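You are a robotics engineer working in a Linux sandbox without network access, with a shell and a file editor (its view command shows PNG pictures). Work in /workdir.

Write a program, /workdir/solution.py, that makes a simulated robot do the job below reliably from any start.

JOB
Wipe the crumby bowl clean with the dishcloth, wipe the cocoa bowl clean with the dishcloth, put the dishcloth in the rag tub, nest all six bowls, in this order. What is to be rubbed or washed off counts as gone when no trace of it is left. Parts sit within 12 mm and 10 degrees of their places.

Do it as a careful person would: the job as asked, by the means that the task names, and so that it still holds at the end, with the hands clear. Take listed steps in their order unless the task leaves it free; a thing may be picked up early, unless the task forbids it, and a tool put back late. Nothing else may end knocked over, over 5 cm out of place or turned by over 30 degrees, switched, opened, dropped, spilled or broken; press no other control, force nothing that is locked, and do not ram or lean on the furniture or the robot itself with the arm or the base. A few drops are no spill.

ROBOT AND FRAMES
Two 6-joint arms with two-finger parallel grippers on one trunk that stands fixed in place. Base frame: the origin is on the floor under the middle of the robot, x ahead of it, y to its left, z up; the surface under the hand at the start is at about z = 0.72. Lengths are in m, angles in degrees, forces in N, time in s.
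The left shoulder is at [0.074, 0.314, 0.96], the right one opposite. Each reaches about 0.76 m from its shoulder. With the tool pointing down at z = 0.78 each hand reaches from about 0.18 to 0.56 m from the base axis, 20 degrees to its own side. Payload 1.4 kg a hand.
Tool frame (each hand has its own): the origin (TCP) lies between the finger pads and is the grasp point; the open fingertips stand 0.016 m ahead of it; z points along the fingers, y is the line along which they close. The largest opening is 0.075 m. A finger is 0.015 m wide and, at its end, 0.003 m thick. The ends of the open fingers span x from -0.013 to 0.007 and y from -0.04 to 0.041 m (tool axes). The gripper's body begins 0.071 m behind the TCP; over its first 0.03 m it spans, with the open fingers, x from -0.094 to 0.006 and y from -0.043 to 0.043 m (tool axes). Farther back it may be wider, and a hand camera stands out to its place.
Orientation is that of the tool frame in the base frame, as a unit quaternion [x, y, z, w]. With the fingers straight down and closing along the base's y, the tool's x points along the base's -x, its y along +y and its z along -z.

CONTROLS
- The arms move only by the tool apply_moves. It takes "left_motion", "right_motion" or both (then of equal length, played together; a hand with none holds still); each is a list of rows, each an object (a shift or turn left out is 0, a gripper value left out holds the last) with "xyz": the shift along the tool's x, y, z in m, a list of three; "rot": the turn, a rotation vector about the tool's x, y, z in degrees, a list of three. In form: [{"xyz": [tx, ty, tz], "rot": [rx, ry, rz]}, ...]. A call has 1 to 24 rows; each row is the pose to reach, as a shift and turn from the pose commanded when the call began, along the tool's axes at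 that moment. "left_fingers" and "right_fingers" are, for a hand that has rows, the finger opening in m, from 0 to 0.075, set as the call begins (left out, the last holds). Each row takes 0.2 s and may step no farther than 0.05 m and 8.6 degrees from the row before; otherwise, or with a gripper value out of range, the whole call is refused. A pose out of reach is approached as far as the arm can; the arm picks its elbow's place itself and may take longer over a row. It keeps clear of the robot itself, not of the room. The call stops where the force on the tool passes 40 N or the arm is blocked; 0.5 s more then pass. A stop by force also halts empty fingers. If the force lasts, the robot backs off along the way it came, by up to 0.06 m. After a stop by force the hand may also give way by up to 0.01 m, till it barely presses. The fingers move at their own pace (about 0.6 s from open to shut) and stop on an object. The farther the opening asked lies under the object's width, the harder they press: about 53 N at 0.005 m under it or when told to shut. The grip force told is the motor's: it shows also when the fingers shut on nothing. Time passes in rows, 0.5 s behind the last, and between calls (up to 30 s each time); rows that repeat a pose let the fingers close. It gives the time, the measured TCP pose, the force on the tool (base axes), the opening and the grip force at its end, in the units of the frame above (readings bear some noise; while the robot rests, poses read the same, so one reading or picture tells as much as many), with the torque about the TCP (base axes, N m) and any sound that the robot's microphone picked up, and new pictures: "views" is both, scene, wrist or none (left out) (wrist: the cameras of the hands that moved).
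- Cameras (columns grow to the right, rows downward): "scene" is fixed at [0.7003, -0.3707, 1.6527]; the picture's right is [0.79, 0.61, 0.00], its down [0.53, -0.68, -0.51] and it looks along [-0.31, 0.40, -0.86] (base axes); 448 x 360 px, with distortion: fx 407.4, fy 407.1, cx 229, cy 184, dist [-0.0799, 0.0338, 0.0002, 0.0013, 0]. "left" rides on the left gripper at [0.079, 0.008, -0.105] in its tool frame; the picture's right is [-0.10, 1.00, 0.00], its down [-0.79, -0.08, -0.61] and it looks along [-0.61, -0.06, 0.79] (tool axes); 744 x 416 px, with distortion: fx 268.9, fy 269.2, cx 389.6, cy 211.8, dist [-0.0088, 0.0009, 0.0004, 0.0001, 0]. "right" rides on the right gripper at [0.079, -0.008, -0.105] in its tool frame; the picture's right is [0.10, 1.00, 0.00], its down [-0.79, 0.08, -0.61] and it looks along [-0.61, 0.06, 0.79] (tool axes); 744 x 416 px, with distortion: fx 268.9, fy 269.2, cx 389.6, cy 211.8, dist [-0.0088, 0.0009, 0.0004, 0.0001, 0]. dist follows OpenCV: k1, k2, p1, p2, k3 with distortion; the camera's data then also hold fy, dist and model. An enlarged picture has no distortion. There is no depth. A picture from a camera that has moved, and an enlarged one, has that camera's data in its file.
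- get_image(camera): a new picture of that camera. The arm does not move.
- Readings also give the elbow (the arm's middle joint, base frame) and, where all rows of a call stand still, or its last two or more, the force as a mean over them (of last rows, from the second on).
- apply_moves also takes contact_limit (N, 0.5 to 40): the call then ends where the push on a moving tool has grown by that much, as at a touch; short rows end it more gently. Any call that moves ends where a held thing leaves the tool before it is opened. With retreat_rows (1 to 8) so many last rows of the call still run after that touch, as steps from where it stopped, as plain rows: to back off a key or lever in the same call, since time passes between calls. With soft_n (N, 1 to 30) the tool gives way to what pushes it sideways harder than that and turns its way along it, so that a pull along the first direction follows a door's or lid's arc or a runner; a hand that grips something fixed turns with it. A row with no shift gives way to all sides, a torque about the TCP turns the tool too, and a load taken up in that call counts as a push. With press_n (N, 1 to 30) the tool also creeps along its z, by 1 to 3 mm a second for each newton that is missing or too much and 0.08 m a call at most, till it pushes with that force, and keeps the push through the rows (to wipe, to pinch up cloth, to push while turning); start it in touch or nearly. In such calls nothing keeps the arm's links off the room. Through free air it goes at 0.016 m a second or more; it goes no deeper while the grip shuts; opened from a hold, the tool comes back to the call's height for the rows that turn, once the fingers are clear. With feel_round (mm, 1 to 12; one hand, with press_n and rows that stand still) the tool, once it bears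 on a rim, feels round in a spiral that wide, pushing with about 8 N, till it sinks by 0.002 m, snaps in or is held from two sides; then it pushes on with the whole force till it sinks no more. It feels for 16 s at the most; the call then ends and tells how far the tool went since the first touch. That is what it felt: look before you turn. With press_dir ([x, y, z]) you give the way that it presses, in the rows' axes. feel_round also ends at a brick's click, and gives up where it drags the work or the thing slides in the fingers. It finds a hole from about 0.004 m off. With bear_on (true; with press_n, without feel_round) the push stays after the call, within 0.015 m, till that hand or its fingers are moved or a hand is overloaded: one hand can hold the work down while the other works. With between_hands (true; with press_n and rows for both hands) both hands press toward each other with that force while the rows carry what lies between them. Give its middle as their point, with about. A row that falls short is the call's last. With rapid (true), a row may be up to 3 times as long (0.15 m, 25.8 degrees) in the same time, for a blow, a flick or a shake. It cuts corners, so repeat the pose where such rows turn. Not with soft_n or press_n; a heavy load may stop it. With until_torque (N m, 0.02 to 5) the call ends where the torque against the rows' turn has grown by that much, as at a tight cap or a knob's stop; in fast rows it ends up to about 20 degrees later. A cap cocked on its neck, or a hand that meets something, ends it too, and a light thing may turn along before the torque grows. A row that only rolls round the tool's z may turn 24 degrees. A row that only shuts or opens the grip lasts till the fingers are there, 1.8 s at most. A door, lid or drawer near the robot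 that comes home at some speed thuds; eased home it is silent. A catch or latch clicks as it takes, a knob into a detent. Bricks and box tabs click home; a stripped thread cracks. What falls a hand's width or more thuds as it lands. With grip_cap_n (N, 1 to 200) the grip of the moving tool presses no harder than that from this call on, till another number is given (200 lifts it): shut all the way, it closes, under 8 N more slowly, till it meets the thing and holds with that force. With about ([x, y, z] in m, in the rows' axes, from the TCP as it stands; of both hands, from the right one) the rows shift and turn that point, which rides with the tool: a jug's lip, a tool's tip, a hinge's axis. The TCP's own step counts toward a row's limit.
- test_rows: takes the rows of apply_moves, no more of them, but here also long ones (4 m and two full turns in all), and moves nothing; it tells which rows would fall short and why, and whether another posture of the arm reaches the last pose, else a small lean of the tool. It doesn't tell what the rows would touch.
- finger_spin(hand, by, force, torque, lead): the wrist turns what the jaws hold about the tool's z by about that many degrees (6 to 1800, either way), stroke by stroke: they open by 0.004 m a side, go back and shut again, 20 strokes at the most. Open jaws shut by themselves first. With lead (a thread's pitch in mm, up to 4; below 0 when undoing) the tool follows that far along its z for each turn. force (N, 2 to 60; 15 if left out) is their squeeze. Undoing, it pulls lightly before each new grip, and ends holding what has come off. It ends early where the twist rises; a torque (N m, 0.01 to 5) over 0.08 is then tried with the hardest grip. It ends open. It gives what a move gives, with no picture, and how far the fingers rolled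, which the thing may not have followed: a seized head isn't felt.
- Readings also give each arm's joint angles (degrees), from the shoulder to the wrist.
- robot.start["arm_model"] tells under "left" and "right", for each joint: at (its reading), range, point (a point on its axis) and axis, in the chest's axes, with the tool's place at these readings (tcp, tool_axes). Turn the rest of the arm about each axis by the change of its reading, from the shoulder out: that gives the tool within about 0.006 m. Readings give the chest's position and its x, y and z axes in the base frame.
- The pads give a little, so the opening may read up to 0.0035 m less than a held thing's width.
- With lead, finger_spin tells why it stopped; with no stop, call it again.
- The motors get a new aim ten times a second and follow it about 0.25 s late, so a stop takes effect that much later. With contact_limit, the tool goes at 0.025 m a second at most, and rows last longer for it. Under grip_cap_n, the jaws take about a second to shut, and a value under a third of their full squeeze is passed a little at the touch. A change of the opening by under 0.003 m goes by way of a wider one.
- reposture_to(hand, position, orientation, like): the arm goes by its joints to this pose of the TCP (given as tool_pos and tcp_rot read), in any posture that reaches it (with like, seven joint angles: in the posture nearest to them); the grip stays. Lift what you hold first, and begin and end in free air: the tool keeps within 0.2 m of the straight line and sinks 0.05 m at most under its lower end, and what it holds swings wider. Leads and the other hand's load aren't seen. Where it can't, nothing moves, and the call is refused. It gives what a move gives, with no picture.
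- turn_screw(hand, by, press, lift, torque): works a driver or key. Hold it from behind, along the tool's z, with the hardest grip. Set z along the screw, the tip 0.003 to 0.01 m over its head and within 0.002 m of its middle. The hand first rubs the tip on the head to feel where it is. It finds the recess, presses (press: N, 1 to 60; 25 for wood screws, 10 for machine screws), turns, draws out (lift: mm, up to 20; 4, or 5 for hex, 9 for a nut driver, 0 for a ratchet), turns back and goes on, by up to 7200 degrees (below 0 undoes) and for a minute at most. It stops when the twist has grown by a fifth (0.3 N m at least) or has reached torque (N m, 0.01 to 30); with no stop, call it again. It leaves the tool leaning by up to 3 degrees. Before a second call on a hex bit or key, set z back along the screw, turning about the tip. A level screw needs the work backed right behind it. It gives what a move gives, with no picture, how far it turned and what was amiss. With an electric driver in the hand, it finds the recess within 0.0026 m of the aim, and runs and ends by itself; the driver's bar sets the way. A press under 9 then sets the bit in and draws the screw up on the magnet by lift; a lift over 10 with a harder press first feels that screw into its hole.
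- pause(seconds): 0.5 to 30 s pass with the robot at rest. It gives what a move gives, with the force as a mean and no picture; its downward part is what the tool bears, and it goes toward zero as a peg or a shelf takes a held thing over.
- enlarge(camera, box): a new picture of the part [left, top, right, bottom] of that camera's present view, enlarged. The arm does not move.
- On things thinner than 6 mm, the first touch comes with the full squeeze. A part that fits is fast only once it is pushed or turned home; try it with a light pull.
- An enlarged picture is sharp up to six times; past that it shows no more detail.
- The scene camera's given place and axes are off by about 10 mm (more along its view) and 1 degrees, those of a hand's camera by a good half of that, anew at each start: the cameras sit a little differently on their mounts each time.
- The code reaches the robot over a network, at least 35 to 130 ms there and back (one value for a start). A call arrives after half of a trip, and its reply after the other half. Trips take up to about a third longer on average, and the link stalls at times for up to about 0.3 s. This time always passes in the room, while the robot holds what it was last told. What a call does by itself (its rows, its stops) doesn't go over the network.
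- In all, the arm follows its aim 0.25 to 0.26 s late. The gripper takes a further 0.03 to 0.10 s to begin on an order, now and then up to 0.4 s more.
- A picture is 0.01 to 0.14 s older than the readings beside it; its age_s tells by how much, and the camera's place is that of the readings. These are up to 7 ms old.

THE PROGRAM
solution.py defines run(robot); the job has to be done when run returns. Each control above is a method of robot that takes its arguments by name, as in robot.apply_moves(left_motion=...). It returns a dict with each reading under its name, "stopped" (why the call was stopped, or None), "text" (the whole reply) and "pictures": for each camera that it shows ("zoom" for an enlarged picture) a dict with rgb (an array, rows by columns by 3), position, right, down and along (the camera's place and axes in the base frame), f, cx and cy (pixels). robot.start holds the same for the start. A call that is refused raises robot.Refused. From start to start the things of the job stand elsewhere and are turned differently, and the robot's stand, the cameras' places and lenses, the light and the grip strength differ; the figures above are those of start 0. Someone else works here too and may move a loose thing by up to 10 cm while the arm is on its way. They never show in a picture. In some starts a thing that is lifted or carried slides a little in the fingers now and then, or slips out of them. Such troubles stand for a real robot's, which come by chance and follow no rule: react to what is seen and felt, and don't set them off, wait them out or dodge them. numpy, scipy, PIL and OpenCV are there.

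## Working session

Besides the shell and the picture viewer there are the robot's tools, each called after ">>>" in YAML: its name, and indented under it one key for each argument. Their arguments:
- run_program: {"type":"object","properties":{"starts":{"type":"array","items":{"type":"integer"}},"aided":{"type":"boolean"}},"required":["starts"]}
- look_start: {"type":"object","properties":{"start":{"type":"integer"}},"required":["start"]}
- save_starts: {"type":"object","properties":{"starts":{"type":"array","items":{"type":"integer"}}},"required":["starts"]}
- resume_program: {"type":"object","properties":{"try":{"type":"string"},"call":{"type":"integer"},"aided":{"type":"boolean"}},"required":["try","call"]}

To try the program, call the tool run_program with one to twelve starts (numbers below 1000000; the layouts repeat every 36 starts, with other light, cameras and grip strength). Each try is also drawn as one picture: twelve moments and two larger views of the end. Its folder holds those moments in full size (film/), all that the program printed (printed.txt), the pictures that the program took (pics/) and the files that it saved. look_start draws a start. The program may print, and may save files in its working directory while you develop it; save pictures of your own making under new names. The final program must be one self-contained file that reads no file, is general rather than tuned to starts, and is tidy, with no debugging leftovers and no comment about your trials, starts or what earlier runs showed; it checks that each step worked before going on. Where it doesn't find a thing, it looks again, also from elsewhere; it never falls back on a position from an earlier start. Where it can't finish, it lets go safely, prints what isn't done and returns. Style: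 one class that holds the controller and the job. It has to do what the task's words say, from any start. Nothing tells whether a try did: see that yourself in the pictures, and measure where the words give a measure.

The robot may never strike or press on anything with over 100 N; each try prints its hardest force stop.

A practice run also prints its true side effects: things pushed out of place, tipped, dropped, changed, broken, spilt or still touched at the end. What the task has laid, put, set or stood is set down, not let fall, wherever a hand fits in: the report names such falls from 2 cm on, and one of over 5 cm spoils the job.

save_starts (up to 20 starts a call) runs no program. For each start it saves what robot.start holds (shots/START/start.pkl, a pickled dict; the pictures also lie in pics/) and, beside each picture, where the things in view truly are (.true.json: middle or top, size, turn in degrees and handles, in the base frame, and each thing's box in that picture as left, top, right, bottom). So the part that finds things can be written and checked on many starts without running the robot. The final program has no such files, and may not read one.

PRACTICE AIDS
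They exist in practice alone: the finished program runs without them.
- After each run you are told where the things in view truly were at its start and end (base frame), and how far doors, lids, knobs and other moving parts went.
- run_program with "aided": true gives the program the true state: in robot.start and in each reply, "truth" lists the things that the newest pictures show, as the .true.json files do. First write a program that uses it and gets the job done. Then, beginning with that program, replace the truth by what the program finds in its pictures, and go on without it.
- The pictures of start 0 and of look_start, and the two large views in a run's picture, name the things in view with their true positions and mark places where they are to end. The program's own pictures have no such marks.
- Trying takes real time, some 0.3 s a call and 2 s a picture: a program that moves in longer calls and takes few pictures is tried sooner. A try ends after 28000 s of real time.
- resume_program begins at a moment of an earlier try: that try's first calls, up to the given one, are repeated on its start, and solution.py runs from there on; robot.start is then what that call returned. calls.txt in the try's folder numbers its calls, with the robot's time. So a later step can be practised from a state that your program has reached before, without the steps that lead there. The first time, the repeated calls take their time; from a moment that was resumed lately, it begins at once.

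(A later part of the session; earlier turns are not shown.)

```bash
cd /workdir && ls dev runs && cat dev/views.py && cat dev/rl.py && cat dev/build.sh && cat dev/footer.py 2>/dev/null; cat dev/x_nest.py
```

```text
dev:
a.png
b.png
base.py
build.sh
e1.py
e2.py
ed.py
fake.py
foot.py
kin.py
lagan.py
mos.py
ref.py
rl.py
rows.pkl
set1.py
sheet0.png
sheet1.png
sheet2.png
strip.py
summ.py
t1.py
t2.py
t3.py
t4.py
t5.py
t6.py
t7.py
t_col.py
t_gloss.py
t_mask.py
t_tr.py
t_tr2.py
t_tr3.py
t_tub.py
t_x.py
tune.py
unwrap.py
views.py
vis.py
x_cloth.py
x_grip.py
x_nest.py

runs:
002_start1
004_start0
005_start0
006_start0
007_start0
007_start10
007_start2
008_start0
008_start10
008_start17
008_start2
009_start0
009_start10
009_start17
009_start2
009_start23
009_start5
010_start0
010_start1
010_start10
010_start17
010_start2
010_start23
010_start3
010_start5
011_start0
011_start10
011_start17
011_start20
011_start3
011_start5
012_start1
012_start15
012_start17
012_start2
012_start20
012_start24
012_start29
012_start35
012_start7
012_start8
013_start15
013_start2
013_start20
013_start24
013_start29
"""calibrated views of a logged run"""
import sys,re; sys.path.insert(0,'dev')
from rl import *
from scipy.spatial.transform import Rotation as Rot
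S=sol()
class Run:
    def __init__(s,run):
        s.L=load(run); s.dbg=open(f'runs/{run}/dbg.txt').read().split('\n'); s.M={}
        for line in s.dbg:
            m=re.match(r'\S+ \S+ calibrate (\w+) -> None (.*)',line)
            if m: s.M[m[1]]=np.array(eval(m[2]))/1000
    def reading(s,n):
        while 'left_tool_pos' not in s.L[n][2]: n-=1
        return s.L[n][2]
    def view(s,n):
        r=s.L[n][2]; h=next(iter(r['pictures'])); h=s.L[n][1].get('camera',h); q=s.reading(n)
        pose=(np.array(q[h+'_tool_pos']),Rot.from_quat(q[h+'_tcp_rot']).as_matrix())
        v=S.make_view(pic(r)); v.eye,v.pivot=pose[0]+pose[1]@s.M[h],pose[0]; S.hide_gripper(v,pose,q[h+'_gripper_width']); v.error=np.zeros(3); v.pose=pose; v.hand=h; v.w=q[h+'_gripper_width']
        return v
    def truth(s,n):
        T={}
        for _,_,r in s.L[:n+1]:
            for t in r.get('truth') or []:
                if 'centre' in t and ('bowl' in t['name'] or 'tub' in t['name']): T[min(S.VESSELS,key=lambda k:abs(2*S.RADIUS[k]-t['size'][0]))]=t
        return T
def draw(v,*rims,g=0.7):
    im=(255*(v.rgb/255)**g).astype(np.uint8).copy()
    for k,r in enumerate(rims):
        for p in S.project(v,r).reshape(-1,2)[::2]: cv2.circle(im,tuple(np.round(p).astype(int).tolist()),1,[(255,0,0),(0,255,0),(0,120,255),(255,255,0)][k%4],-1)
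    return im
import pickle,glob,json,cv2,numpy as np,sys,os,importlib.util
def load(d):
    L=[]
    files=sorted(f for f in glob.glob(f'runs/{d}/pics/*.png') if '/000_' not in f)
    if not os.path.exists(f'runs/{d}/log.pkl'):
        L=[('start',{},{})]
        for line in open(f'runs/{d}/calls.txt'):
            n=line.split()[3]; r={}
            if n in ('get_image','enlarge'):
                f=files.pop(0); r={'pictures':{f[:-4].split('_')[-1]:dict(json.load(open(f[:-3]+'json')),file=f)}}
            L.append((n,{},r))
        return L
    with open(f'runs/{d}/log.pkl','rb') as f:
        while True:
            try: L.append(pickle.load(f))
            except Exception: break
    for n,k,r in L:
        for c,p in r['pictures'].items(): p['file']=f'runs/{d}/pics/000_{c}.png' if n=='start' else files.pop(0) if files else None
    return L
def pic(r,c=None):
    c=c or next(iter(r['pictures'])); p=r['pictures'][c]; return dict(p,rgb=cv2.imread(p['file'])[...,::-1].copy())
def sol():
    os.system('OUT=/tmp/clean.py dev/build.sh')
    spec=importlib.util.spec_from_file_location('S','/tmp/clean.py'); S=importlib.util.module_from_spec(spec); spec.loader.exec_module(S); return S
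def mosaic(ims,out,ncol=2,w=744):
    ims=[cv2.resize(i,(w,int(i.shape[0]*w/i.shape[1])),interpolation=cv2.INTER_AREA) for i in ims]; h=max(i.shape[0] for i in ims)
    M=np.zeros((h*((len(ims)+ncol-1)//ncol),w*ncol,3),np.uint8)
    for k,i in enumerate(ims): M[k//ncol*h:k//ncol*h+i.shape[0],k%ncol*w:k%ncol*w+w]=i
    cv2.imwrite(out,M[...,::-1])
def label(im,t):
    im=np.ascontiguousarray(im); cv2.putText(im,str(t),(5,22),0,0.7,(255,255,0),2); return im
if __name__=='__main__':
    L=load(sys.argv[1]); ns=list(map(int,sys.argv[3:])); nc=int(sys.argv[2])
    mosaic([label((255*(pic(L[n][2])['rgb']/255)**0.75).astype(np.uint8),n) for n in ns],'dev/a.png',nc,744 if nc<3 else 1500//nc)
#!/bin/bash
# build.sh            clean solution ; build.sh dev [experiment.py]  with logging footer
cd /workdir; cat src/1_geo.py src/2_vis.py src/3_job.py > ${OUT:-solution.py}
if [ "$1" = dev ]; then
 { echo; echo "_EXPERIMENT = None; _SPY = False"; echo "_TRACED = [n for n in 'survey calibrate sight sight_nest sight_held move press pick_cloth wipe_stance rub traces_in cloth_in_tub plan_grip pick_bowl carry seat set_down transfer sits_in_nest put_aside search relocate bring_within_reach seat_pose let_go secure stand sight_cloth wipe stow_cloth look_round'.split() if hasattr(BowlJob, n)]"
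 [ -n "$2" ] && cat $2; cat dev/foot.py; } >> ${OUT:-solution.py}
fi
python -m py_compile ${OUT:-solution.py}
def _nest(job):
    try:
        job.survey(VESSELS + (CLOTH,))
        job.nest_bowls()
    except (RuntimeError, job.robot.Refused) as trouble:
        print('STOP', trouble)
    job.clear_hands()
_EXPERIMENT = _nest
_SPY = True
```

```bash
cd /workdir && cat dev/fake.py && cat dev/ed.py && ls runs/013_start2 && nproc && free -g
```

```text
"""kinematic fake robot + mocked vision, for testing planners on all layouts"""
import sys, os, pickle, json, time, importlib.util, numpy as np
from types import SimpleNamespace as NS
os.system('OUT=/tmp/clean.py dev/build.sh')
spec=importlib.util.spec_from_file_location('S','/tmp/clean.py'); S=importlib.util.module_from_spec(spec); spec.loader.exec_module(S)
from scipy.spatial.transform import Rotation
def truth(s):
    T={}
    for c in ('scene','left','right'):
        for t in json.load(open(f'shots/{s}/pics/000_{c}.true.json'))['things']:
            if 'tub' in t['name']: T[S.TUB]=S.level(t.get('top') or t['centre'])
            if 'bowl' in t['name']:
                T[min(S.BOWLS,key=lambda n:abs(2*S.RADIUS[n]-t['size'][0]))]=S.level(t['centre'])
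            if 'cloth' in t['name']: T[S.CLOTH]=S.level(t['centre'])
    return T
class Refused(Exception): pass
class Fake:
    Refused=Refused
    def __init__(s,n):
        s.start=pickle.load(open(f'shots/{n%36}/start.pkl','rb')); s.T=truth(n%36); g=np.random.default_rng(n); s.T={k:p+S.level(g.normal(size=2))*0.008*(n>=36) for k,p in s.T.items()}; s.r=dict(s.start); s.t=0; s.calls=0; s.pics=0; s.ev=[]
        s.cmd={h:(np.array(s.r[h+'_tool_pos']),Rotation.from_quat(s.r[h+'_tcp_rot']).as_matrix()) for h in S.SHOULDER}
        s.q={h:S.posture(h,s.cmd[h]).angles for h in s.cmd}; s.job=None; s.gap=1; s.free=99; s.ct=0
    def apply_moves(s,**k):
        s.calls+=1; h='left' if 'left_motion' in k else 'right'; rows=k[h+'_motion']; p,R=s.cmd[h]; assert 1<=len(rows)<=24,len(rows)
        dt=0.2*len(rows)+0.5; s.t+=dt; s.ct+=dt*(S.CLOTH in s.job.holding.values())
        last=(p,R)
        for r in rows:
            pose=(p+R@r['xyz'],R@S.turn(np.radians(r['rot'])))
            assert np.linalg.norm(pose[0]-last[0])<=0.05 and np.degrees(np.linalg.norm(S.turn_vector(last[1].T@pose[1])))<=8.6,('row',)
            last=pose; f=S.freedom(h,pose)
            if f<s.free: s.free=f; s.free_at=s.where()
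            q=S.posture(h,pose).angles; s.q[h]=np.clip(s.q[h],q-S.JOINT_LAG,q+S.JOINT_LAG)
            w=s.where()
            if s.job.place and w.split('>')[-2:][0] in ('travel','park','carry'):
                g=s.job.clearance(h,pose,s.r[h+'_gripper_width'],ignore=s.job.nest if 'carry' in w else ())
                if g<s.gap: s.gap=g; s.gap_at=w
        s.cmd[h]=last; m=S.pose_of(h,s.q[h])
        if 'press_n' in k: m=(np.r_[m[0][:2],0.741],m[1]); s.cmd[h]=S.shifted(m,-0.011*S.UP); s.q[h]=S.posture(h,m).angles
        if 'set_down' in s.where() and s.job.holding[h] in S.BOWLS:
            z=(m[0]+m[1]@s.job.in_hand[0])[2]; m=S.shifted(m,S.UP*max(0,S.rim_height(s.job.holding[h])+0.002-z))
        s.r=dict(s.r,stopped=None); s.r[h+'_tool_pos']=m[0].tolist(); s.r[h+'_tcp_rot']=Rotation.from_matrix(m[1]).as_quat().tolist()
        if h+'_fingers' in k: s.r[h+'_gripper_width']=max(0.005,k[h+'_fingers'])
        return s.r
    def where(s):
        f=sys._getframe(); out=[]
        while f:
            if f.f_code.co_filename=='/tmp/clean.py': out.append(f.f_code.co_name)
            f=f.f_back
        return '>'.join(n for n in out[::-1] if n not in ('run','send','go','<lambda>'))
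class Job(S.BowlJob):
    def snapshot(s,h): s.robot.pics+=1; s.lasthand=h; return None
    def calibrate(s,h,shots): s.mount[h]=np.array([0.079,0,-0.105])
    def view_of(s,h,shot): return NS(pivot=None)
    def things_in(s,v): return [(0.9,n,p) for n,p in s.robot.T.items()]
    def fit(s,n,p): return NS(centre=S.level(p)+S.UP*S.rim_height(n),tilt=np.zeros(2),normal=S.UP,score=.9,seen=.9)
    def sight(s,v,n,**k): s.note(n,s.robot.T[n]); return s.fit(n,s.robot.T[n])
    def sight_nest(s,v): return s.fit(S.CRUMBY,s.robot.T[S.CRUMBY])
    def sight_held(s,*a): return True
    def set_down(s,h,seat):
        n=s.holding[h]; super().set_down(h,seat); s.robot.T[n]=s.place[n]+S.level(np.random.normal(size=2))*0.005
        if S.apart(s.place[n],s.place[S.CRUMBY])>.03 or n==S.CRUMBY: s.robot.ev.append(f'{n[:4]}->{np.round(s.place[n][:2],2)}')
    def plan_grip(s,*a,**k):
        r=super().plan_grip(*a,**k); s.robot.ev.append(f'{r[0][0]}{np.degrees(r[3]):.0f}'); return r
    def wipe_stance(s,*a):
        r=super().wipe_stance(*a); s.st=r; return r
    def rub(s,h,n,st,t): s.robot.ev.append(f'w{np.degrees(st[1]):.0f}'); return super().rub(h,n,st,t)
    def tub_poses(s,h):
        r=super().tub_poses(h); s.tp=r; return r
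    def traces_in(s,n,r):
        try: return super().traces_in(n,r)
        except TypeError: s.robot.ev.append('L'+s.lasthand[0]); return [],True
    def cloth_in_tub(s,h):
        s.look_at(h,S.TUB,0.02,0.075,distance=0.25); lo=s.tp[1]; s.robot.ev.append(f'tub{np.degrees(np.arccos(-lo[1][2,2])):.0f}/{(lo[0]+.016*lo[1][:,2])[2]-.72:.3f}'); s.place[S.CLOTH]=s.place[S.TUB]; return True
if __name__=='__main__':
    for n in map(int,sys.argv[1:] or range(36)):
        rb=Fake(n); j=Job(rb); rb.job=j; S.find_rims=lambda v,r,near,*a,**k:[NS(centre=near,score=.8)]; S.find_cloth=lambda v,*a:NS(centre=rb.T[S.CLOTH],whole=1,area=.01,yaw=0.1,edge=(1000*(rb.T[S.CLOTH]+.06*S.ring(8))[:,:2]).astype(np.float32)); t=time.process_time(); S.fit_rims=lambda v,r,g,*a:NS(centre=g[:3],tilt=g[3:],seen=.5,score=.8)
        S.print=lambda m:rb.ev.append('' if m.startswith('All') else '<<'+m+'>>')
        j.run()
        print(n,f'cpu{time.process_time()-t:.0f} t{rb.t:.0f}/{rb.ct:.0f} n{rb.calls} p{rb.pics} free{rb.free:.1f}',rb.free_at[-40:] if rb.free<1 else '',f'gap{rb.gap*1000:.0f}',rb.gap_at[-40:] if rb.gap<0.002 else '',*rb.ev,flush=True)
def sub(p,pairs):
    s=open(p).read()
    for a,b in pairs:
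        assert s.count(a)==1,(s.count(a),a)
        s=s.replace(a,b)
    open(p,'w').write(s)
def between(p,a,b):
    s=open(p).read(); i=s.index(a); return s[i:s.index(b,i)]
G,V,J='src/1_geo.py','src/2_vis.py','src/3_job.py'
calls.txt
dbg.txt
film
film.png
log.pkl
pics
printed.txt
solution.py
2
               total        used        free      shared  buff/cache   available
Mem:               3           0           3           0           0           3
Swap:              0           0           0
```

```bash
cd /workdir && cat dev/foot.py && cat dev/summ.py && grep -n "sight_nest\|sits_in_nest\|transfer\|set_down" runs/013_start2/dbg.txt | cut -c1-220
```

```text
# ======== dev footer
import pickle as _pk, time as _tm, traceback as _tb
_dbg = open('dbg.txt', 'w', buffering=1)
def _fmt(v):
    if isinstance(v, SimpleNamespace):
        if hasattr(v, 'score') and hasattr(v, 'centre'): return f"fit{np.round(v.centre*1000,1).tolist()} tilt{np.round(np.degrees(v.tilt),1).tolist()} s{v.score:.2f} v{v.seen:.2f}"
        if hasattr(v, 'area'): return f"cloth{np.round(v.centre[:2],3)} a{v.area:.4f} w{v.whole:.2f}"
        return 'view'
    if isinstance(v, np.ndarray): return str(np.round(v, 3).tolist()) if v.size <= 6 else f'arr{len(v)}'
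    if isinstance(v, dict): return '{' + '; '.join(f'{k[:6]}:{_fmt(x)}' for k, x in v.items()) + '}'
    if isinstance(v, (tuple, list)): return '(' + ', '.join(_fmt(x) for x in v[:6]) + ')'
    if isinstance(v, (float, np.floating)): return f'{v:.3f}'
    return str(v)[:40]
class _Rec:
    def __init__(s, robot):
        s._r = robot; s.start = robot.start; s.Refused = robot.Refused; s.n = 0; s.truth = {}; s.t = 0
        s.f = open('log.pkl', 'wb') if getattr(robot, 'replay', False) is not True else None
        s._put('start', {}, robot.start)
    def _put(s, name, k, r):
        for t in r.get('truth') or []:
            if 'centre' in t and (('bowl' in t['name']) or 'tub' in t['name'] or 'cloth' in t['name']):
                key = CLOTH if 'cloth' in t['name'] else min(VESSELS, key=lambda n: abs(2 * RADIUS[n] - t['size'][0]))
                s.truth[key] = t
        s.t = r.get('time', s.t)
        if s.f:
            r = dict(r); r['pictures'] = {c: dict(p, rgb=None) for c, p in (r.get('pictures') or {}).items()}
            _pk.dump((name, k, r), s.f); s.f.flush()
    def __getattr__(s, name):
        def call(**k):
            r = getattr(s._r, name)(**k); s.n += 1; s._put(name, k, r)
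            odd = r.get('stopped') or [f'{a}: {b}' for a, b in r.items() if 'out of reach' in a]
            if odd: print(s.n, '!!', str(odd)[:230], file=_dbg)
            for a, b in r.items():
                if 'sound' in a or 'heard' in a: print(s.n, 'SOUND', a, b, file=_dbg)
            return r
        return call
def _trace(name):
    f = getattr(BowlJob, name)
    def g(self, *a, **k):
        rb = self.robot; n0 = rb.n
        r = f(self, *a, **k); extra = ''
        if _SPY and name in ('let_go', 'set_down'): rb.get_image(camera='scene')
        nm = next((x for x in a if isinstance(x, str) and x in RADIUS), None)
        if name == 'sight' and r is not None and nm in rb.truth:
            extra = f"err{np.round((r.centre - rb.truth[nm]['centre'] - UP * (HEIGHT[nm] / 2 - BEAD)) * 1000, 1).tolist()}"
        if name in ('sits_in_nest', 'set_down', 'let_go') and CRUMBY in rb.truth:
            c = np.array(rb.truth[CRUMBY]['centre'])
            extra = f'TRUE {c[:2].tolist()} ' + ' '.join(f"{np.round((np.array(rb.truth[b]['centre']) - c) * 1000).astype(int).tolist()}t{rb.truth[b]['tilt']}" for b in BOWLS[1:] if b in rb.truth and apart(rb.truth[b]['centre'], c) < .06)
        shown = _fmt(r)
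        if name == 'sits_in_nest': shown += ' ' + ' '.join(f"{np.round(x[:2] * 1000).astype(int).tolist()}" for n, x in self.nest.items() if n != CRUMBY)
        if name in ('sight_nest', 'seat_pose') and (r is not None) and CRUMBY in rb.truth:
            ft = r if name == 'sight_nest' else a[1]; shown = _fmt(ft); extra = f"err{np.round((ft.centre - rb.truth[CRUMBY]['centre'] - UP * (HEIGHT[CRUMBY] / 2 - BEAD)) * 1000, 1).tolist()}"
        if name == 'sight_held': extra = f"p{np.round(self.load.grasp[:3] * 1000, 1).tolist()} a{np.round(np.degrees(self.load.grasp[3:]), 1).tolist()} w{self.opening(a[0])} F{self.reading[a[0] + '_grip_force']}"
        if name == 'move': shown = f"{r} err{np.round((self.pose(a[0])[0] - a[1][-1][0]) * 1000, 1).tolist()} z{self.pose(a[0])[0][2]} w{self.opening(a[0])}"; a = a[:1]
        if name == 'press': shown = f"{r} {self.pose(a[0])[0].tolist()} F{self.reading[a[0] + '_force']} w{self.opening(a[0])}"; a = a[:2]
        if name == 'survey': extra = ' '.join(f"{n[:3]}{np.round((p - rb.truth[n]['centre'])[:2] * 1000).astype(int).tolist() if n in rb.truth else np.round(p[:2], 3).tolist()}" for n, p in self.place.items())
        if name in ('sight', 'sight_nest'): extra += ' E' + ' '.join(f'{e[0] * 1000:.0f},{np.degrees(e[1]):.1f},{np.degrees(e[2]):.1f}' for e in [a[0].error])
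        if name == 'secure' and r: return r
        if name == 'calibrate': extra = _fmt(self.mount[a[0]] * 1000)
        print(f"{n0}-{rb.n} t{rb.t:.0f} {name}", *[_fmt(x) for x in a if isinstance(x, (str, float, int))], '->', shown, extra, file=_dbg)
        return r
    setattr(BowlJob, name, g)
for _n in _TRACED: _trace(_n)
def run(robot):
    try: (_EXPERIMENT or BowlJob.run)(BowlJob(_Rec(robot)))
    except Exception: _tb.print_exc(file=_dbg); raise
    print('cpu', round(_tm.process_time()), file=_dbg)
import pickle,json,numpy as np,cv2
ims=[]
for s in range(36):
    d=pickle.load(open(f'shots/{s}/start.pkl','rb'))
    t=json.load(open(f'shots/{s}/pics/000_scene.true.json'))['things']
    out=[]
    for x in t:
        if 'centre' in x:
            out.append(f"{x['name'][:5]}({x['centre'][0]:.2f},{x['centre'][1]:.2f})"+(f"d{x['size'][0]*1000:.0f}h{x['size'][2]*1000:.0f}" if 'size' in x else ''))
    z=[x['foot_top_z'][0] for x in t if 'foot_top_z' in x]
    print(s,z[0],' '.join(out))
    print('    ',d['pictures']['scene']['position'],d['pictures']['scene']['along'],d['pictures']['scene']['f'],d['pictures']['scene']['rgb'].shape,d['left_tool_pos'],d['right_tool_pos'],d['pictures']['left']['f'],d['pictures']['left']['rgb'].shape)
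    im=d['pictures']['scene']['rgb'].copy()
    im=cv2.resize(im,(448,360))
    cv2.putText(im,str(s),(5,25),0,0.8,(255,255,0),2)
    ims.append(im)
for k in range(3):
    g=np.vstack([np.hstack(ims[k*12+r*4:k*12+r*4+4]) for r in range(3)])
    cv2.imwrite(f'dev/sheet{k}.png',g[:,:,::-1])
115:96-96 t186 sight_nest -> fit[572.4, -15.4, 784.8] tilt[-2.4, 4.6] s0.63 v0.26 err[-2.6, 13.6, 7.3] E4,-1.4,3.9
131:102-107 t199 set_down right -> None TRUE [0.576, -0.029] [4, -2, -1]t0
133:83-107 t199 transfer cocoa bowl -> True 
135:109-109 t201 sight_nest -> fit[576.7, -20.7, 788.5] tilt[-2.1, 3.2] s0.79 v0.76 err[0.7, 8.3, 11.0] E7,-1.7,3.6
136:107-109 t201 sits_in_nest cocoa bowl -> True [2, -5] TRUE [0.576, -0.029] [4, -2, -1]t0
151:122-122 t221 sight_nest -> fit[575.2, -33.6, 781.2] tilt[1.5, 5.9] s0.60 v0.30 err[-0.8, -4.6, 3.7] E3,-2.0,5.0
171:128-137 t237 set_down left -> None TRUE [0.576, -0.029] [3, 1, -1]t0 [8, 7, 1]t2
173:109-137 t237 transfer large prep bowl -> True 
175:139-139 t239 sight_nest -> fit[597.8, -49.6, 768.9] tilt[-3.0, 2.4] s0.60 v0.84 err[21.8, -20.6, -8.6] E3,-2.0,5.0
177:142-142 t246 sight_nest -> fit[572.2, -76.9, 758.4] tilt[-1.4, 5.1] s0.60 v0.82 err[-3.8, -47.9, -19.1] E3,-2.0,5.0
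179:144-144 t249 sight_nest -> fit[594.4, -74.5, 775.3] tilt[-2.7, 4.8] s0.64 v0.92 err[18.4, -45.5, -2.2] E1,-2.2,4.9
187:137-153 t266 sits_in_nest large prep bowl -> False [3, 6] TRUE [0.576, -0.029] [3, 1, -1]t0 [8, 7, 1]t2
```

```bash
cd /workdir && cp -r src src_v5 && OMP_NUM_THREADS=1 python dev/rl.py 013_start2 2 139 142 144 137 2>&1 | tail -3; sed -n 130,150p runs/013_start2/calls.txt
```

```text
    c=c or next(iter(r['pictures'])); p=r['pictures'][c]; return dict(p,rgb=cv2.imread(p['file'])[...,::-1].copy())
           ~~~~^^^^^^^^^^^^^^^^^^^^^
StopIteration
130 228.7 s apply_moves
131 229.7 s apply_moves
132 230.8 s apply_moves
133 231.8 s apply_moves
134 232.8 s apply_moves
135 233.8 s apply_moves
136 235.0 s apply_moves
137 237.3 s apply_moves
138 238.6 s apply_moves
139 238.6 s get_image
140 243.0 s apply_moves
141 246.5 s apply_moves
142 246.6 s get_image
143 249.3 s apply_moves
144 249.4 s get_image
145 252.8 s apply_moves
146 252.8 s get_image
147 254.7 s apply_moves
148 254.8 s get_image
149 263.7 s apply_moves
150 264.7 s apply_moves
```

```bash
cd /workdir && OMP_NUM_THREADS=1 python dev/rl.py 013_start2 2 109 139 142 144 2>&1 | tail -3
```

```text
(no output)
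```

View /workdir/dev/a.png

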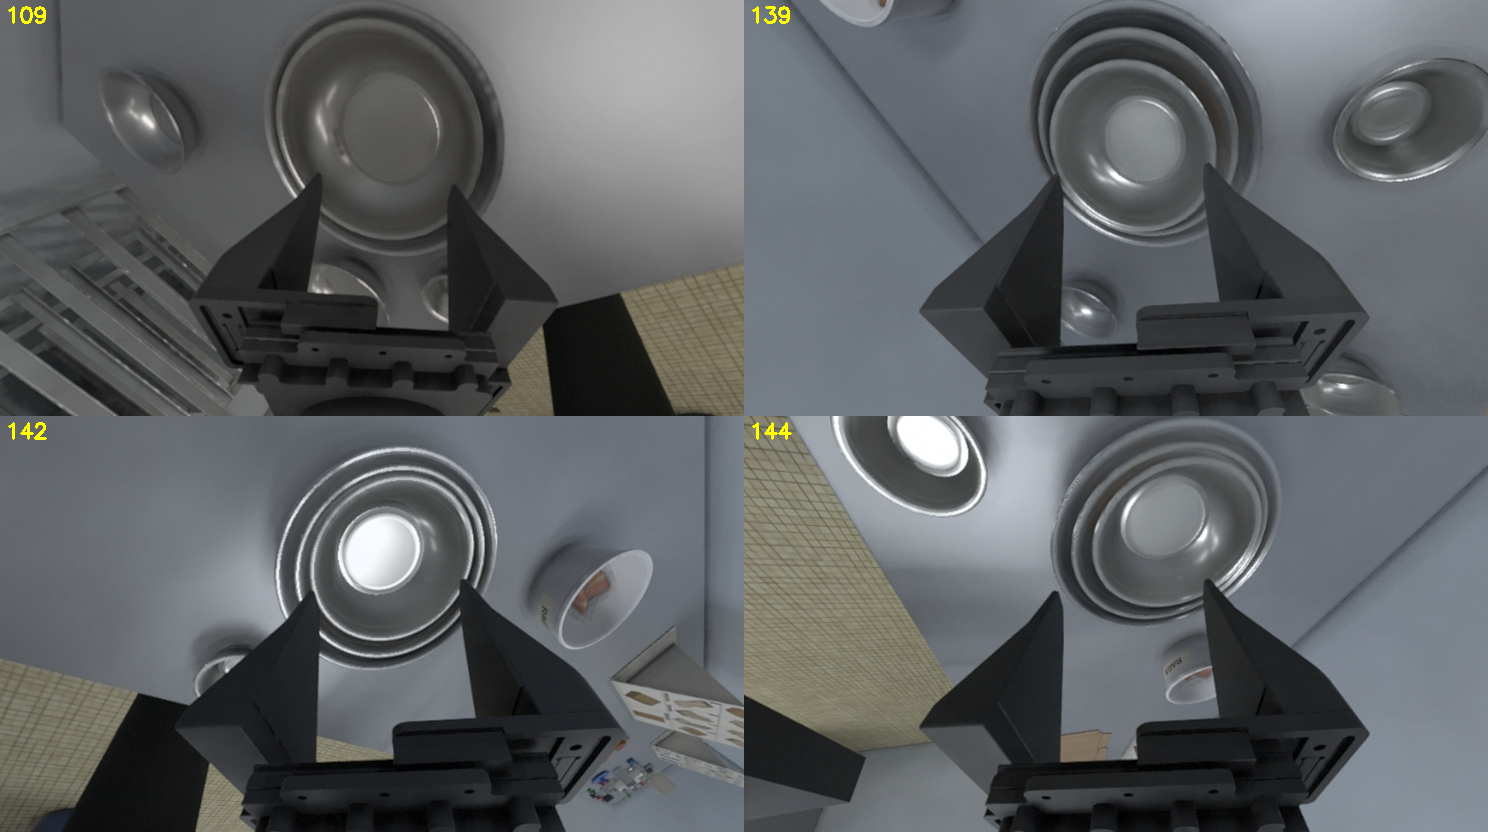

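```bash
cd /workdir && for s in 15 24 29 2; do echo == $s; grep -n "seat_pose\|sight_nest\|sits_in_nest\|set_down" runs/013_start$s/dbg.txt | cut -d: -f2- | cut -c1-200; done
```

```text
== 15
69-69 t127 sight_nest -> fit[437.7, 70.5, 768.4] tilt[3.6, -3.6] s0.86 v0.41 err[7.7, -0.5, -9.1] E1,2.4,-5.0
69-69 t127 seat_pose right -> fit[437.7, 70.5, 768.4] tilt[3.6, -3.6] s0.86 v0.41 err[7.7, -0.5, -9.1]
71-71 t129 seat_pose right -> fit[440.2, 67.9, 768.2] tilt[3.8, -3.5] s0.42 v0.24 err[10.2, -3.1, -9.3]
73-73 t131 seat_pose right -> fit[440.2, 67.9, 768.2] tilt[3.8, -3.5] s0.42 v0.24 err[10.2, -3.1, -9.3]
75-75 t133 seat_pose right -> fit[440.2, 67.9, 768.2] tilt[3.8, -3.5] s0.42 v0.24 err[10.2, -3.1, -9.3]
75-79 t138 set_down right -> None TRUE [0.431, 0.073] [5, 11, 2]t2
81-81 t140 sight_nest -> fit[438.3, 62.6, 770.9] tilt[2.7, -2.4] s0.70 v0.89 err[7.3, -10.4, -6.6] E-2,2.5,-4.0
79-81 t140 sits_in_nest cocoa bowl -> True [3, 9] TRUE [0.431, 0.073] [5, 11, 2]t2
94-94 t158 sight_nest -> fit[435.5, 80.3, 777.4] tilt[-0.2, -2.4] s0.88 v0.40 err[4.5, 7.3, -0.1] E1,0.9,-2.3
94-94 t158 seat_pose left -> fit[435.5, 80.3, 777.4] tilt[-0.2, -2.4] s0.88 v0.40 err[4.5, 7.3, -0.1]
96-96 t160 seat_pose left -> fit[430.4, 85.9, 774.4] tilt[-0.1, -2.6] s0.65 v0.27 err[-0.6, 12.9, -3.1]
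98-98 t162 seat_pose left -> fit[429.7, 86.8, 774.0] tilt[-0.4, -2.8] s0.57 v0.21 err[-1.3, 13.8, -3.5]
100-100 t164 seat_pose left -> fit[429.7, 86.8, 774.0] tilt[-0.4, -2.8] s0.57 v0.21 err[-1.3, 13.8, -3.5]
100-105 t170 set_down left -> None TRUE [0.431, 0.073] [4, 12, 2]t2 [7, 12, 2]t2
107-107 t172 sight_nest -> fit[430.0, 87.2, 776.3] tilt[1.7, -3.5] s0.74 v0.86 err[-1.0, 14.2, -1.2] E0,1.2,-2.7
105-107 t172 sits_in_nest large prep bowl -> True [3, 7] [5, 8] TRUE [0.431, 0.073] [4, 12, 2]t2 [7, 12, 2]t2
119-119 t188 sight_nest -> fit[435.1, 85.4, 777.4] tilt[0.3, -3.2] s0.77 v0.51 err[4.1, 12.4, -0.1] E-0,1.1,-2.7
119-119 t188 seat_pose left -> fit[435.1, 85.4, 777.4] tilt[0.3, -3.2] s0.77 v0.51 err[4.1, 12.4, -0.1]
121-121 t190 seat_pose left -> fit[428.5, 87.2, 779.5] tilt[-0.2, -3.1] s0.76 v0.32 err[-2.5, 14.2, 2.0]
123-123 t191 seat_pose left -> fit[428.1, 88.1, 779.1] tilt[-0.7, -2.6] s0.75 v0.30 err[-2.9, 15.1, 1.6]
125-125 t193 seat_pose left -> fit[427.7, 87.5, 778.9] tilt[-0.9, -1.9] s0.62 v0.39 err[-3.3, 14.5, 1.4]
125-131 t201 set_down left -> None TRUE [0.431, 0.073] [4, 12, 2]t2 [6, 9, 2]t2 [8, 8, 1]t2
133-133 t202 sight_nest -> fit[430.5, 82.5, 777.8] tilt[0.3, -3.2] s0.69 v0.91 err[-0.5, 9.5, 0.3] E0,0.8,-2.9
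131-133 t202 sits_in_nest medium prep bowl -> True [2, 9] [3, 8] [5, 6] TRUE [0.431, 0.073] [4, 12, 2]t2 [6, 9, 2]t2 [8, 8, 1]t2
146-146 t220 sight_nest -> fit[434.8, 81.7, 777.5] tilt[0.0, -2.5] s0.82 v0.57 err[3.8, 8.7, -0.0] E1,1.1,-2.2
146-146 t220 seat_pose left -> fit[434.8, 81.7, 777.5] tilt[0.0, -2.5] s0.82 v0.57 err[3.8, 8.7, -0.0]
148-148 t222 seat_pose left -> fit[428.3, 84.2, 778.0] tilt[-0.7, -2.5] s0.74 v0.41 err[-2.7, 11.2, 0.5]
150-150 t224 seat_pose left -> fit[428.4, 84.6, 778.8] tilt[-1.2, -2.2] s0.67 v0.47 err[-2.6, 11.6, 1.3]
152-152 t225 seat_pose left -> fit[428.2, 84.9, 779.0] tilt[-1.3, -2.3] s0.69 v0.55 err[-2.8, 11.9, 1.5]
152-157 t232 set_down left -> None TRUE [0.431, 0.073] [4, 12, 2]t2 [6, 9, 2]t2 [6, 5, 1]t2 [10, 6, 1]t2
159-159 t233 sight_nest -> fit[430.3, 78.4, 781.7] tilt[-1.7, -3.4] s0.71 v0.93 err[-0.7, 5.4, 4.2] E2,-0.0,-2.7
157-159 t233 sits_in_nest small prep bowl -> True [2, 10] [3, 9] [2, 4] [6, 5] TRUE [0.431, 0.073] [4, 12, 2]t2 [6, 9, 2]t2 [6, 5, 1]t2 [10, 6, 1]t2
174-174 t255 sight_nest -> fit[432.4, 73.4, 783.7] tilt[-0.7, -5.3] s0.73 v0.67 err[1.4, 0.4, 6.2] E4,-1.3,-4.3
174-174 t255 seat_pose left -> fit[432.4, 73.4, 783.7] tilt[-0.7, -5.3] s0.73 v0.67 err[1.4, 0.4, 6.2]
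176-176 t257 seat_pose left -> fit[437.0, 73.4, 786.1] tilt[-0.7, -5.3] s0.72 v0.52 err[6.0, 0.4, 8.6]
178-178 t259 seat_pose left -> fit[437.8, 74.1, 786.1] tilt[-0.9, -5.6] s0.76 v0.50 err[6.8, 1.1, 8.6]
180-180 t260 seat_pose left -> fit[437.4, 74.2, 786.2] tilt[-1.3, -5.5] s0.76 v0.56 err[6.4, 1.2, 8.7]
180-184 t266 set_down left -> None TRUE [0.431, 0.073] [4, 12, 2]t2 [6, 9, 2]t2 [6, 6, 1]t2 [11, 8, 1]t2 [6, 7, 1]t2
186-186 t268 sight_nest -> fit[429.9, 76.4, 781.4] tilt[-2.1, -2.9] s0.68 v0.92 err[-1.1, 3.4, 3.9] E4,-1.6,-3.7
184-186 t268 sits_in_nest tiny prep bowl -> True [0, 11] [2, 8] [2, 4] [7, 7] [2, 6] TRUE [0.431, 0.073] [4, 12, 2]t2 [6, 9, 2]t2 [6, 6, 1]t2 [11, 8, 1]t2 [6, 7, 1]t2
== 24
32-36 t83 set_down left -> None TRUE [0.563, 0.14] 
49-53 t107 set_down left -> None TRUE [0.446, 0.147] 
113-113 t208 sight_nest -> fit[469.9, 139.2, 782.1] tilt[0.9, 1.1] s0.91 v0.38 err[2.9, 9.2, 4.6] E1,1.3,1.2
113-113 t208 seat_pose right -> fit[469.9, 139.2, 782.1] tilt[0.9, 1.1] s0.91 v0.38 err[2.9, 9.2, 4.6]
115-115 t210 seat_pose right -> fit[471.8, 135.8, 781.1] tilt[0.9, 1.3] s0.61 v0.24 err[4.8, 5.8, 3.6]
117-117 t212 seat_pose right -> fit[471.8, 135.8, 781.1] tilt[0.9, 1.3] s0.61 v0.24 err[4.8, 5.8, 3.6]
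119-119 t213 seat_pose right -> fit[471.8, 135.8, 781.1] tilt[0.9, 1.3] s0.61 v0.24 err[4.8, 5.8, 3.6]
119-124 t220 set_down right -> None TRUE [0.469, 0.13] [0, 0, -1]t0
126-126 t221 sight_nest -> fit[469.5, 135.7, 781.1] tilt[0.2, 1.6] s0.79 v0.86 err[0.5, 5.7, 3.6] E2,0.8,1.4
124-126 t221 sits_in_nest cocoa bowl -> True [-2, -1] TRUE [0.469, 0.13] [0, 0, -1]t0
139-139 t239 sight_nest -> fit[473.8, 125.1, 779.8] tilt[1.3, 1.1] s0.76 v0.49 err[4.8, -4.9, 2.3] E2,1.1,2.5
139-139 t239 seat_pose left -> fit[473.8, 125.1, 779.8] tilt[1.3, 1.1] s0.76 v0.49 err[4.8, -4.9, 2.3]
141-141 t242 seat_pose left -> fit[468.0, 124.7, 779.8] tilt[1.6, 1.0] s0.67 v0.26 err[-1.0, -5.3, 2.3]
143-143 t244 seat_pose left -> fit[468.0, 124.7, 779.8] tilt[1.6, 1.0] s0.67 v0.26 err[-1.0, -5.3, 2.3]
145-145 t245 seat_pose left -> fit[468.0, 124.7, 779.8] tilt[1.6, 1.0] s0.67 v0.26 err[-1.0, -5.3, 2.3]
145-149 t251 set_down left -> None TRUE [0.469, 0.13] [1, 0, -1]t0 [11, 3, 2]t2
151-151 t252 sight_nest -> fit[471.1, 134.8, 772.0] tilt[3.7, 1.4] s0.72 v0.88 err[2.1, 4.8, -5.5] E-1,2.2,2.1
149-151 t252 sits_in_nest large prep bowl -> True [-2, -3] [7, 1] TRUE [0.469, 0.13] [1, 0, -1]t0 [11, 3, 2]t2
165-165 t268 sight_nest -> fit[472.7, 126.6, 782.2] tilt[1.0, 2.2] s0.73 v0.51 err[3.7, -3.4, 4.7] E2,1.1,2.9
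165-165 t268 seat_pose left -> fit[472.7, 126.6, 782.2] tilt[1.0, 2.2] s0.73 v0.51 err[3.7, -3.4, 4.7]
167-167 t270 seat_pose left -> fit[467.0, 124.0, 782.4] tilt[1.1, 2.1] s0.77 v0.34 err[-2.0, -6.0, 4.9]
169-169 t272 seat_pose left -> fit[467.0, 125.0, 781.7] tilt[1.2, 2.0] s0.76 v0.31 err[-2.0, -5.0, 4.2]
171-171 t274 seat_pose left -> fit[468.1, 126.9, 781.9] tilt[1.1, 1.3] s0.74 v0.37 err[-0.9, -3.1, 4.4]
171-177 t280 set_down left -> None TRUE [0.469, 0.13] [1, 0, -1]t0 [4, 0, -1]t0 [-5, -1, 1]t3
179-179 t282 sight_nest -> fit[459.3, 127.8, 772.7] tilt[1.8, 4.7] s0.69 v0.85 err[-9.7, -2.2, -4.8] E-1,1.4,3.6
177-179 t282 sits_in_nest medium prep bowl -> True [3, -1] [6, -1] [-2, 1] TRUE [0.469, 0.13] [1, 0, -1]t0 [4, 0, -1]t0 [-5, -1, 1]t3
194-194 t301 sight_nest -> fit[464.1, 125.2, 779.1] tilt[-0.1, 3.8] s0.67 v0.57 err[-4.9, -4.8, 1.6] E1,-0.2,3.0
194-194 t301 seat_pose left -> fit[464.1, 125.2, 779.1] tilt[-0.1, 3.8] s0.67 v0.57 err[-4.9, -4.8, 1.6]
196-196 t303 seat_pose left -> fit[462.2, 123.3, 775.7] tilt[0.4, 3.6] s0.62 v0.41 err[-6.8, -6.7, -1.8]
198-198 t304 seat_pose left -> fit[462.8, 124.3, 775.4] tilt[0.9, 2.8] s0.65 v0.46 err[-6.2, -5.7, -2.1]
200-200 t306 seat_pose left -> fit[463.3, 125.3, 775.7] tilt[1.1, 2.5] s0.73 v0.51 err[-5.7, -4.7, -1.8]
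200-206 t313 set_down left -> None TRUE [0.469, 0.13] [1, 0, -1]t0 [1, -4, -1]t0 [-1, -5, -1]t0 [2, -4, -1]t0
208-208 t315 sight_nest -> fit[466.1, 115.3, 774.6] tilt[-1.4, 2.4] s0.63 v0.88 err[-2.9, -14.7, -2.9] E-0,-0.6,2.8
206-208 t315 sits_in_nest small prep bowl -> True [-1, 6] [-2, 4] [-3, 3] [0, 4] TRUE [0.469, 0.13] [1, 0, -1]t0 [1, -4, -1]t0 [-1, -5, -1]t0 [2, -4, -1]t0
222-222 t331 sight_nest -> fit[465.6, 115.6, 778.9] tilt[-0.2, 4.3] s0.82 v0.57 err[-3.4, -14.4, 1.4] E2,-0.7,3.7
222-222 t331 seat_pose left -> fit[465.6, 115.6, 778.9] tilt[-0.2, 4.3] s0.82 v0.57 err[-3.4, -14.4, 1.4]
224-224 t333 seat_pose left -> fit[466.3, 115.3, 775.6] tilt[0.4, 3.7] s0.68 v0.50 err[-2.7, -14.7, -1.9]
226-226 t334 seat_pose left -> fit[467.1, 115.2, 775.7] tilt[0.3, 3.0] s0.77 v0.53 err[-1.9, -14.8, -1.8]
228-228 t336 seat_pose left -> fit[466.6, 117.7, 776.0] tilt[0.7, 2.7] s0.82 v0.57 err[-2.4, -12.3, -1.5]
228-232 t341 set_down left -> None TRUE [0.469, 0.13] [1, 0, -1]t0 [1, -4, -1]t0 [-1, -5, -1]t0 [-1, -8, -1]t0 [1, -3, -1]t0
234-234 t343 sight_nest -> fit[466.4, 117.1, 779.7] tilt[0.4, 2.7] s0.70 v0.89 err[-2.6, -12.9, 2.2] E2,-0.2,3.3
232-234 t343 sits_in_nest tiny prep bowl -> True [0, 8] [-1, 5] [-4, 3] [-3, 0] [-1, 4] TRUE [0.469, 0.13] [1, 0, -1]t0 [1, -4, -1]t0 [-1, -5, -1]t0 [-1, -8, -1]t0 [1, -3, -1]t0
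== 29
73-73 t161 sight_nest -> fit[513.2, -51.4, 778.8] tilt[1.9, 1.8] s0.72 v0.38 err[0.2, 8.6, 1.3] E-0,1.3,1.7
73-73 t161 seat_pose right -> fit[513.2, -51.4, 778.8] tilt[1.9, 1.8] s0.72 v0.38 err[0.2, 8.6, 1.3]
75-75 t163 seat_pose right -> fit[510.1, -51.5, 777.7] tilt[1.7, 1.8] s0.65 v0.27 err[-2.9, 8.5, 0.2]
77-77 t165 seat_pose right -> fit[510.1, -51.5, 777.7] tilt[1.7, 1.8] s0.65 v0.27 err[-2.9, 8.5, 0.2]
79-79 t167 seat_pose right -> fit[510.1, -51.5, 777.7] tilt[1.7, 1.8] s0.65 v0.27 err[-2.9, 8.5, 0.2]
79-84 t174 set_down right -> None TRUE [0.515, -0.059] [1, 4, -1]t0
86-86 t176 sight_nest -> fit[515.0, -54.2, 779.5] tilt[-0.4, 1.1] s0.83 v0.87 err[0.0, 4.8, 2.0] E1,0.6,1.5
84-86 t176 sits_in_nest cocoa bowl -> True [0, 4] TRUE [0.515, -0.059] [1, 4, -1]t0
102-102 t195 sight_nest -> fit[515.5, -54.8, 781.3] tilt[0.2, 3.0] s0.76 v0.49 err[0.5, 4.2, 3.8] E3,0.2,1.6
102-102 t195 seat_pose right -> fit[515.5, -54.8, 781.3] tilt[0.2, 3.0] s0.76 v0.49 err[0.5, 4.2, 3.8]
104-104 t197 seat_pose right -> fit[514.2, -56.6, 779.6] tilt[0.4, 2.9] s0.78 v0.34 err[-0.8, 2.4, 2.1]
106-106 t199 seat_pose right -> fit[514.1, -57.4, 780.4] tilt[0.5, 2.9] s0.68 v0.27 err[-0.9, 1.6, 2.9]
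108-108 t201 seat_pose right -> fit[513.5, -57.6, 780.7] tilt[1.0, 2.5] s0.80 v0.27 err[-1.5, 1.4, 3.2]
108-114 t208 set_down right -> None TRUE [0.515, -0.059] [1, 3, -1]t0 [6, 4, -1]t0
116-116 t210 sight_nest -> fit[513.3, -52.9, 779.6] tilt[0.5, 1.9] s0.86 v0.88 err[-1.7, 6.1, 2.1] E3,0.3,1.7
114-116 t210 sits_in_nest large prep bowl -> True [0, 3] [4, 4] TRUE [0.515, -0.059] [1, 3, -1]t0 [6, 4, -1]t0
129-129 t228 sight_nest -> fit[515.2, -67.7, 782.6] tilt[-0.1, 2.2] s0.79 v0.43 err[0.2, -8.7, 5.1] E-4,-2.0,2.2
129-129 t228 seat_pose left -> fit[515.2, -67.7, 782.6] tilt[-0.1, 2.2] s0.79 v0.43 err[0.2, -8.7, 5.1]
131-131 t230 seat_pose left -> fit[515.4, -66.7, 781.8] tilt[0.0, 2.4] s0.80 v0.39 err[0.4, -7.7, 4.3]
133-133 t232 seat_pose left -> fit[515.9, -65.8, 781.8] tilt[-0.2, 2.5] s0.79 v0.35 err[0.9, -6.8, 4.3]
135-135 t234 seat_pose left -> fit[515.6, -66.3, 781.1] tilt[-0.3, 2.1] s0.78 v0.37 err[0.6, -7.3, 3.6]
135-139 t239 set_down left -> None TRUE [0.515, -0.059] [1, 3, -1]t0 [4, 4, -1]t0 [7, 0, -1]t0
141-141 t240 sight_nest -> fit[511.9, -68.3, 781.6] tilt[-0.7, 3.1] s0.70 v0.88 err[-3.1, -9.3, 4.1] E-1,-1.5,2.5
139-141 t240 sits_in_nest medium prep bowl -> True [1, 3] [3, 4] [5, 0] TRUE [0.515, -0.059] [1, 3, -1]t0 [4, 4, -1]t0 [7, 0, -1]t0
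168-168 t279 sight_nest -> fit[517.0, -64.8, 784.5] tilt[1.9, 0.9] s0.84 v0.43 err[2.0, -5.8, 7.0] E-0,-1.4,2.2
168-168 t279 seat_pose left -> fit[517.0, -64.8, 784.5] tilt[1.9, 0.9] s0.84 v0.43 err[2.0, -5.8, 7.0]
170-170 t281 seat_pose left -> fit[514.9, -67.9, 786.0] tilt[1.7, 1.4] s0.80 v0.41 err[-0.1, -8.9, 8.5]
172-172 t283 seat_pose left -> fit[513.3, -68.3, 786.8] tilt[1.8, 1.2] s0.79 v0.41 err[-1.7, -9.3, 9.3]
174-174 t284 seat_pose left -> fit[513.5, -68.4, 786.3] tilt[1.4, 1.3] s0.78 v0.49 err[-1.5, -9.4, 8.8]
174-179 t291 set_down left -> None TRUE [0.515, -0.059] [1, 3, -1]t0 [4, 4, -1]t0 [1, 2, -1]t0 [5, 1, -1]t0
181-181 t293 sight_nest -> fit[514.2, -68.0, 786.9] tilt[0.3, 1.7] s0.72 v0.88 err[-0.8, -9.0, 9.4] E4,-0.7,2.0
179-181 t293 sits_in_nest small prep bowl -> True [1, 3] [3, 4] [1, 4] [4, 2] TRUE [0.515, -0.059] [1, 3, -1]t0 [4, 4, -1]t0 [1, 2, -1]t0 [5, 1, -1]t0
199-199 t318 sight_nest -> fit[511.9, -57.6, 778.9] tilt[-0.9, 3.3] s0.81 v0.57 err[-3.1, 1.4, 1.4] E1,-1.0,2.2
199-199 t318 seat_pose right -> fit[511.9, -57.6, 778.9] tilt[-0.9, 3.3] s0.81 v0.57 err[-3.1, 1.4, 1.4]
201-201 t320 seat_pose right -> fit[513.2, -57.5, 779.2] tilt[-0.6, 3.2] s0.81 v0.52 err[-1.8, 1.5, 1.7]
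203-203 t322 seat_pose right -> fit[513.8, -58.7, 778.6] tilt[-0.5, 2.8] s0.76 v0.52 err[-1.2, 0.3, 1.1]
205-205 t324 seat_pose right -> fit[513.9, -58.1, 778.8] tilt[-0.6, 2.1] s0.73 v0.59 err[-1.1, 0.9, 1.3]
205-210 t330 set_down right -> None TRUE [0.515, -0.059] [1, 3, -1]t0 [4, 3, -1]t0 [2, 0, -1]t0 [4, -3, -1]t0 [3, 1, -1]t0
212-212 t332 sight_nest -> fit[513.0, -55.0, 783.1] tilt[-0.6, 1.7] s0.69 v0.90 err[-2.0, 4.0, 5.6] E3,-0.8,2.0
210-212 t332 sits_in_nest tiny prep bowl -> True [0, 4] [3, 4] [0, 1] [3, -2] [1, 2] TRUE [0.515, -0.059] [1, 3, -1]t0 [4, 3, -1]t0 [2, 0, -1]t0 [4, -3, -1]t0 [3, 1, -1]t0
== 2
96-96 t186 sight_nest -> fit[572.4, -15.4, 784.8] tilt[-2.4, 4.6] s0.63 v0.26 err[-2.6, 13.6, 7.3] E4,-1.4,3.9
96-96 t186 seat_pose right -> fit[572.4, -15.4, 784.8] tilt[-2.4, 4.6] s0.63 v0.26 err[-2.6, 13.6, 7.3]
98-98 t188 seat_pose right -> fit[569.8, -14.8, 785.6] tilt[-2.7, 4.4] s0.54 v0.23 err[-5.2, 14.2, 8.1]
100-100 t190 seat_pose right -> fit[569.8, -14.8, 785.6] tilt[-2.7, 4.4] s0.54 v0.23 err[-5.2, 14.2, 8.1]
102-102 t192 seat_pose right -> fit[569.8, -14.8, 785.6] tilt[-2.7, 4.4] s0.54 v0.23 err[-5.2, 14.2, 8.1]
102-107 t199 set_down right -> None TRUE [0.576, -0.029] [4, -2, -1]t0
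109-109 t201 sight_nest -> fit[576.7, -20.7, 788.5] tilt[-2.1, 3.2] s0.79 v0.76 err[0.7, 8.3, 11.0] E7,-1.7,3.6
107-109 t201 sits_in_nest cocoa bowl -> True [2, -5] TRUE [0.576, -0.029] [4, -2, -1]t0
122-122 t221 sight_nest -> fit[575.2, -33.6, 781.2] tilt[1.5, 5.9] s0.60 v0.30 err[-0.8, -4.6, 3.7] E3,-2.0,5.0
122-122 t221 seat_pose left -> fit[575.2, -33.6, 781.2] tilt[1.5, 5.9] s0.60 v0.30 err[-0.8, -4.6, 3.7]
124-124 t223 seat_pose left -> fit[575.2, -33.6, 781.2] tilt[1.5, 5.9] s0.60 v0.30 err[-0.8, -4.6, 3.7]
126-126 t224 seat_pose left -> fit[575.2, -33.6, 781.2] tilt[1.5, 5.9] s0.60 v0.30 err[-0.8, -4.6, 3.7]
128-128 t226 seat_pose left -> fit[575.2, -33.6, 781.2] tilt[1.5, 5.9] s0.60 v0.30 err[-0.8, -4.6, 3.7]
128-137 t237 set_down left -> None TRUE [0.576, -0.029] [3, 1, -1]t0 [8, 7, 1]t2
139-139 t239 sight_nest -> fit[597.8, -49.6, 768.9] tilt[-3.0, 2.4] s0.60 v0.84 err[21.8, -20.6, -8.6] E3,-2.0,5.0
142-142 t246 sight_nest -> fit[572.2, -76.9, 758.4] tilt[-1.4, 5.1] s0.60 v0.82 err[-3.8, -47.9, -19.1] E3,-2.0,5.0
144-144 t249 sight_nest -> fit[594.4, -74.5, 775.3] tilt[-2.7, 4.8] s0.64 v0.92 err[18.4, -45.5, -2.2] E1,-2.2,4.9
137-153 t266 sits_in_nest large prep bowl -> False [3, 6] TRUE [0.576, -0.029] [3, 1, -1]t0 [8, 7, 1]t2
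```

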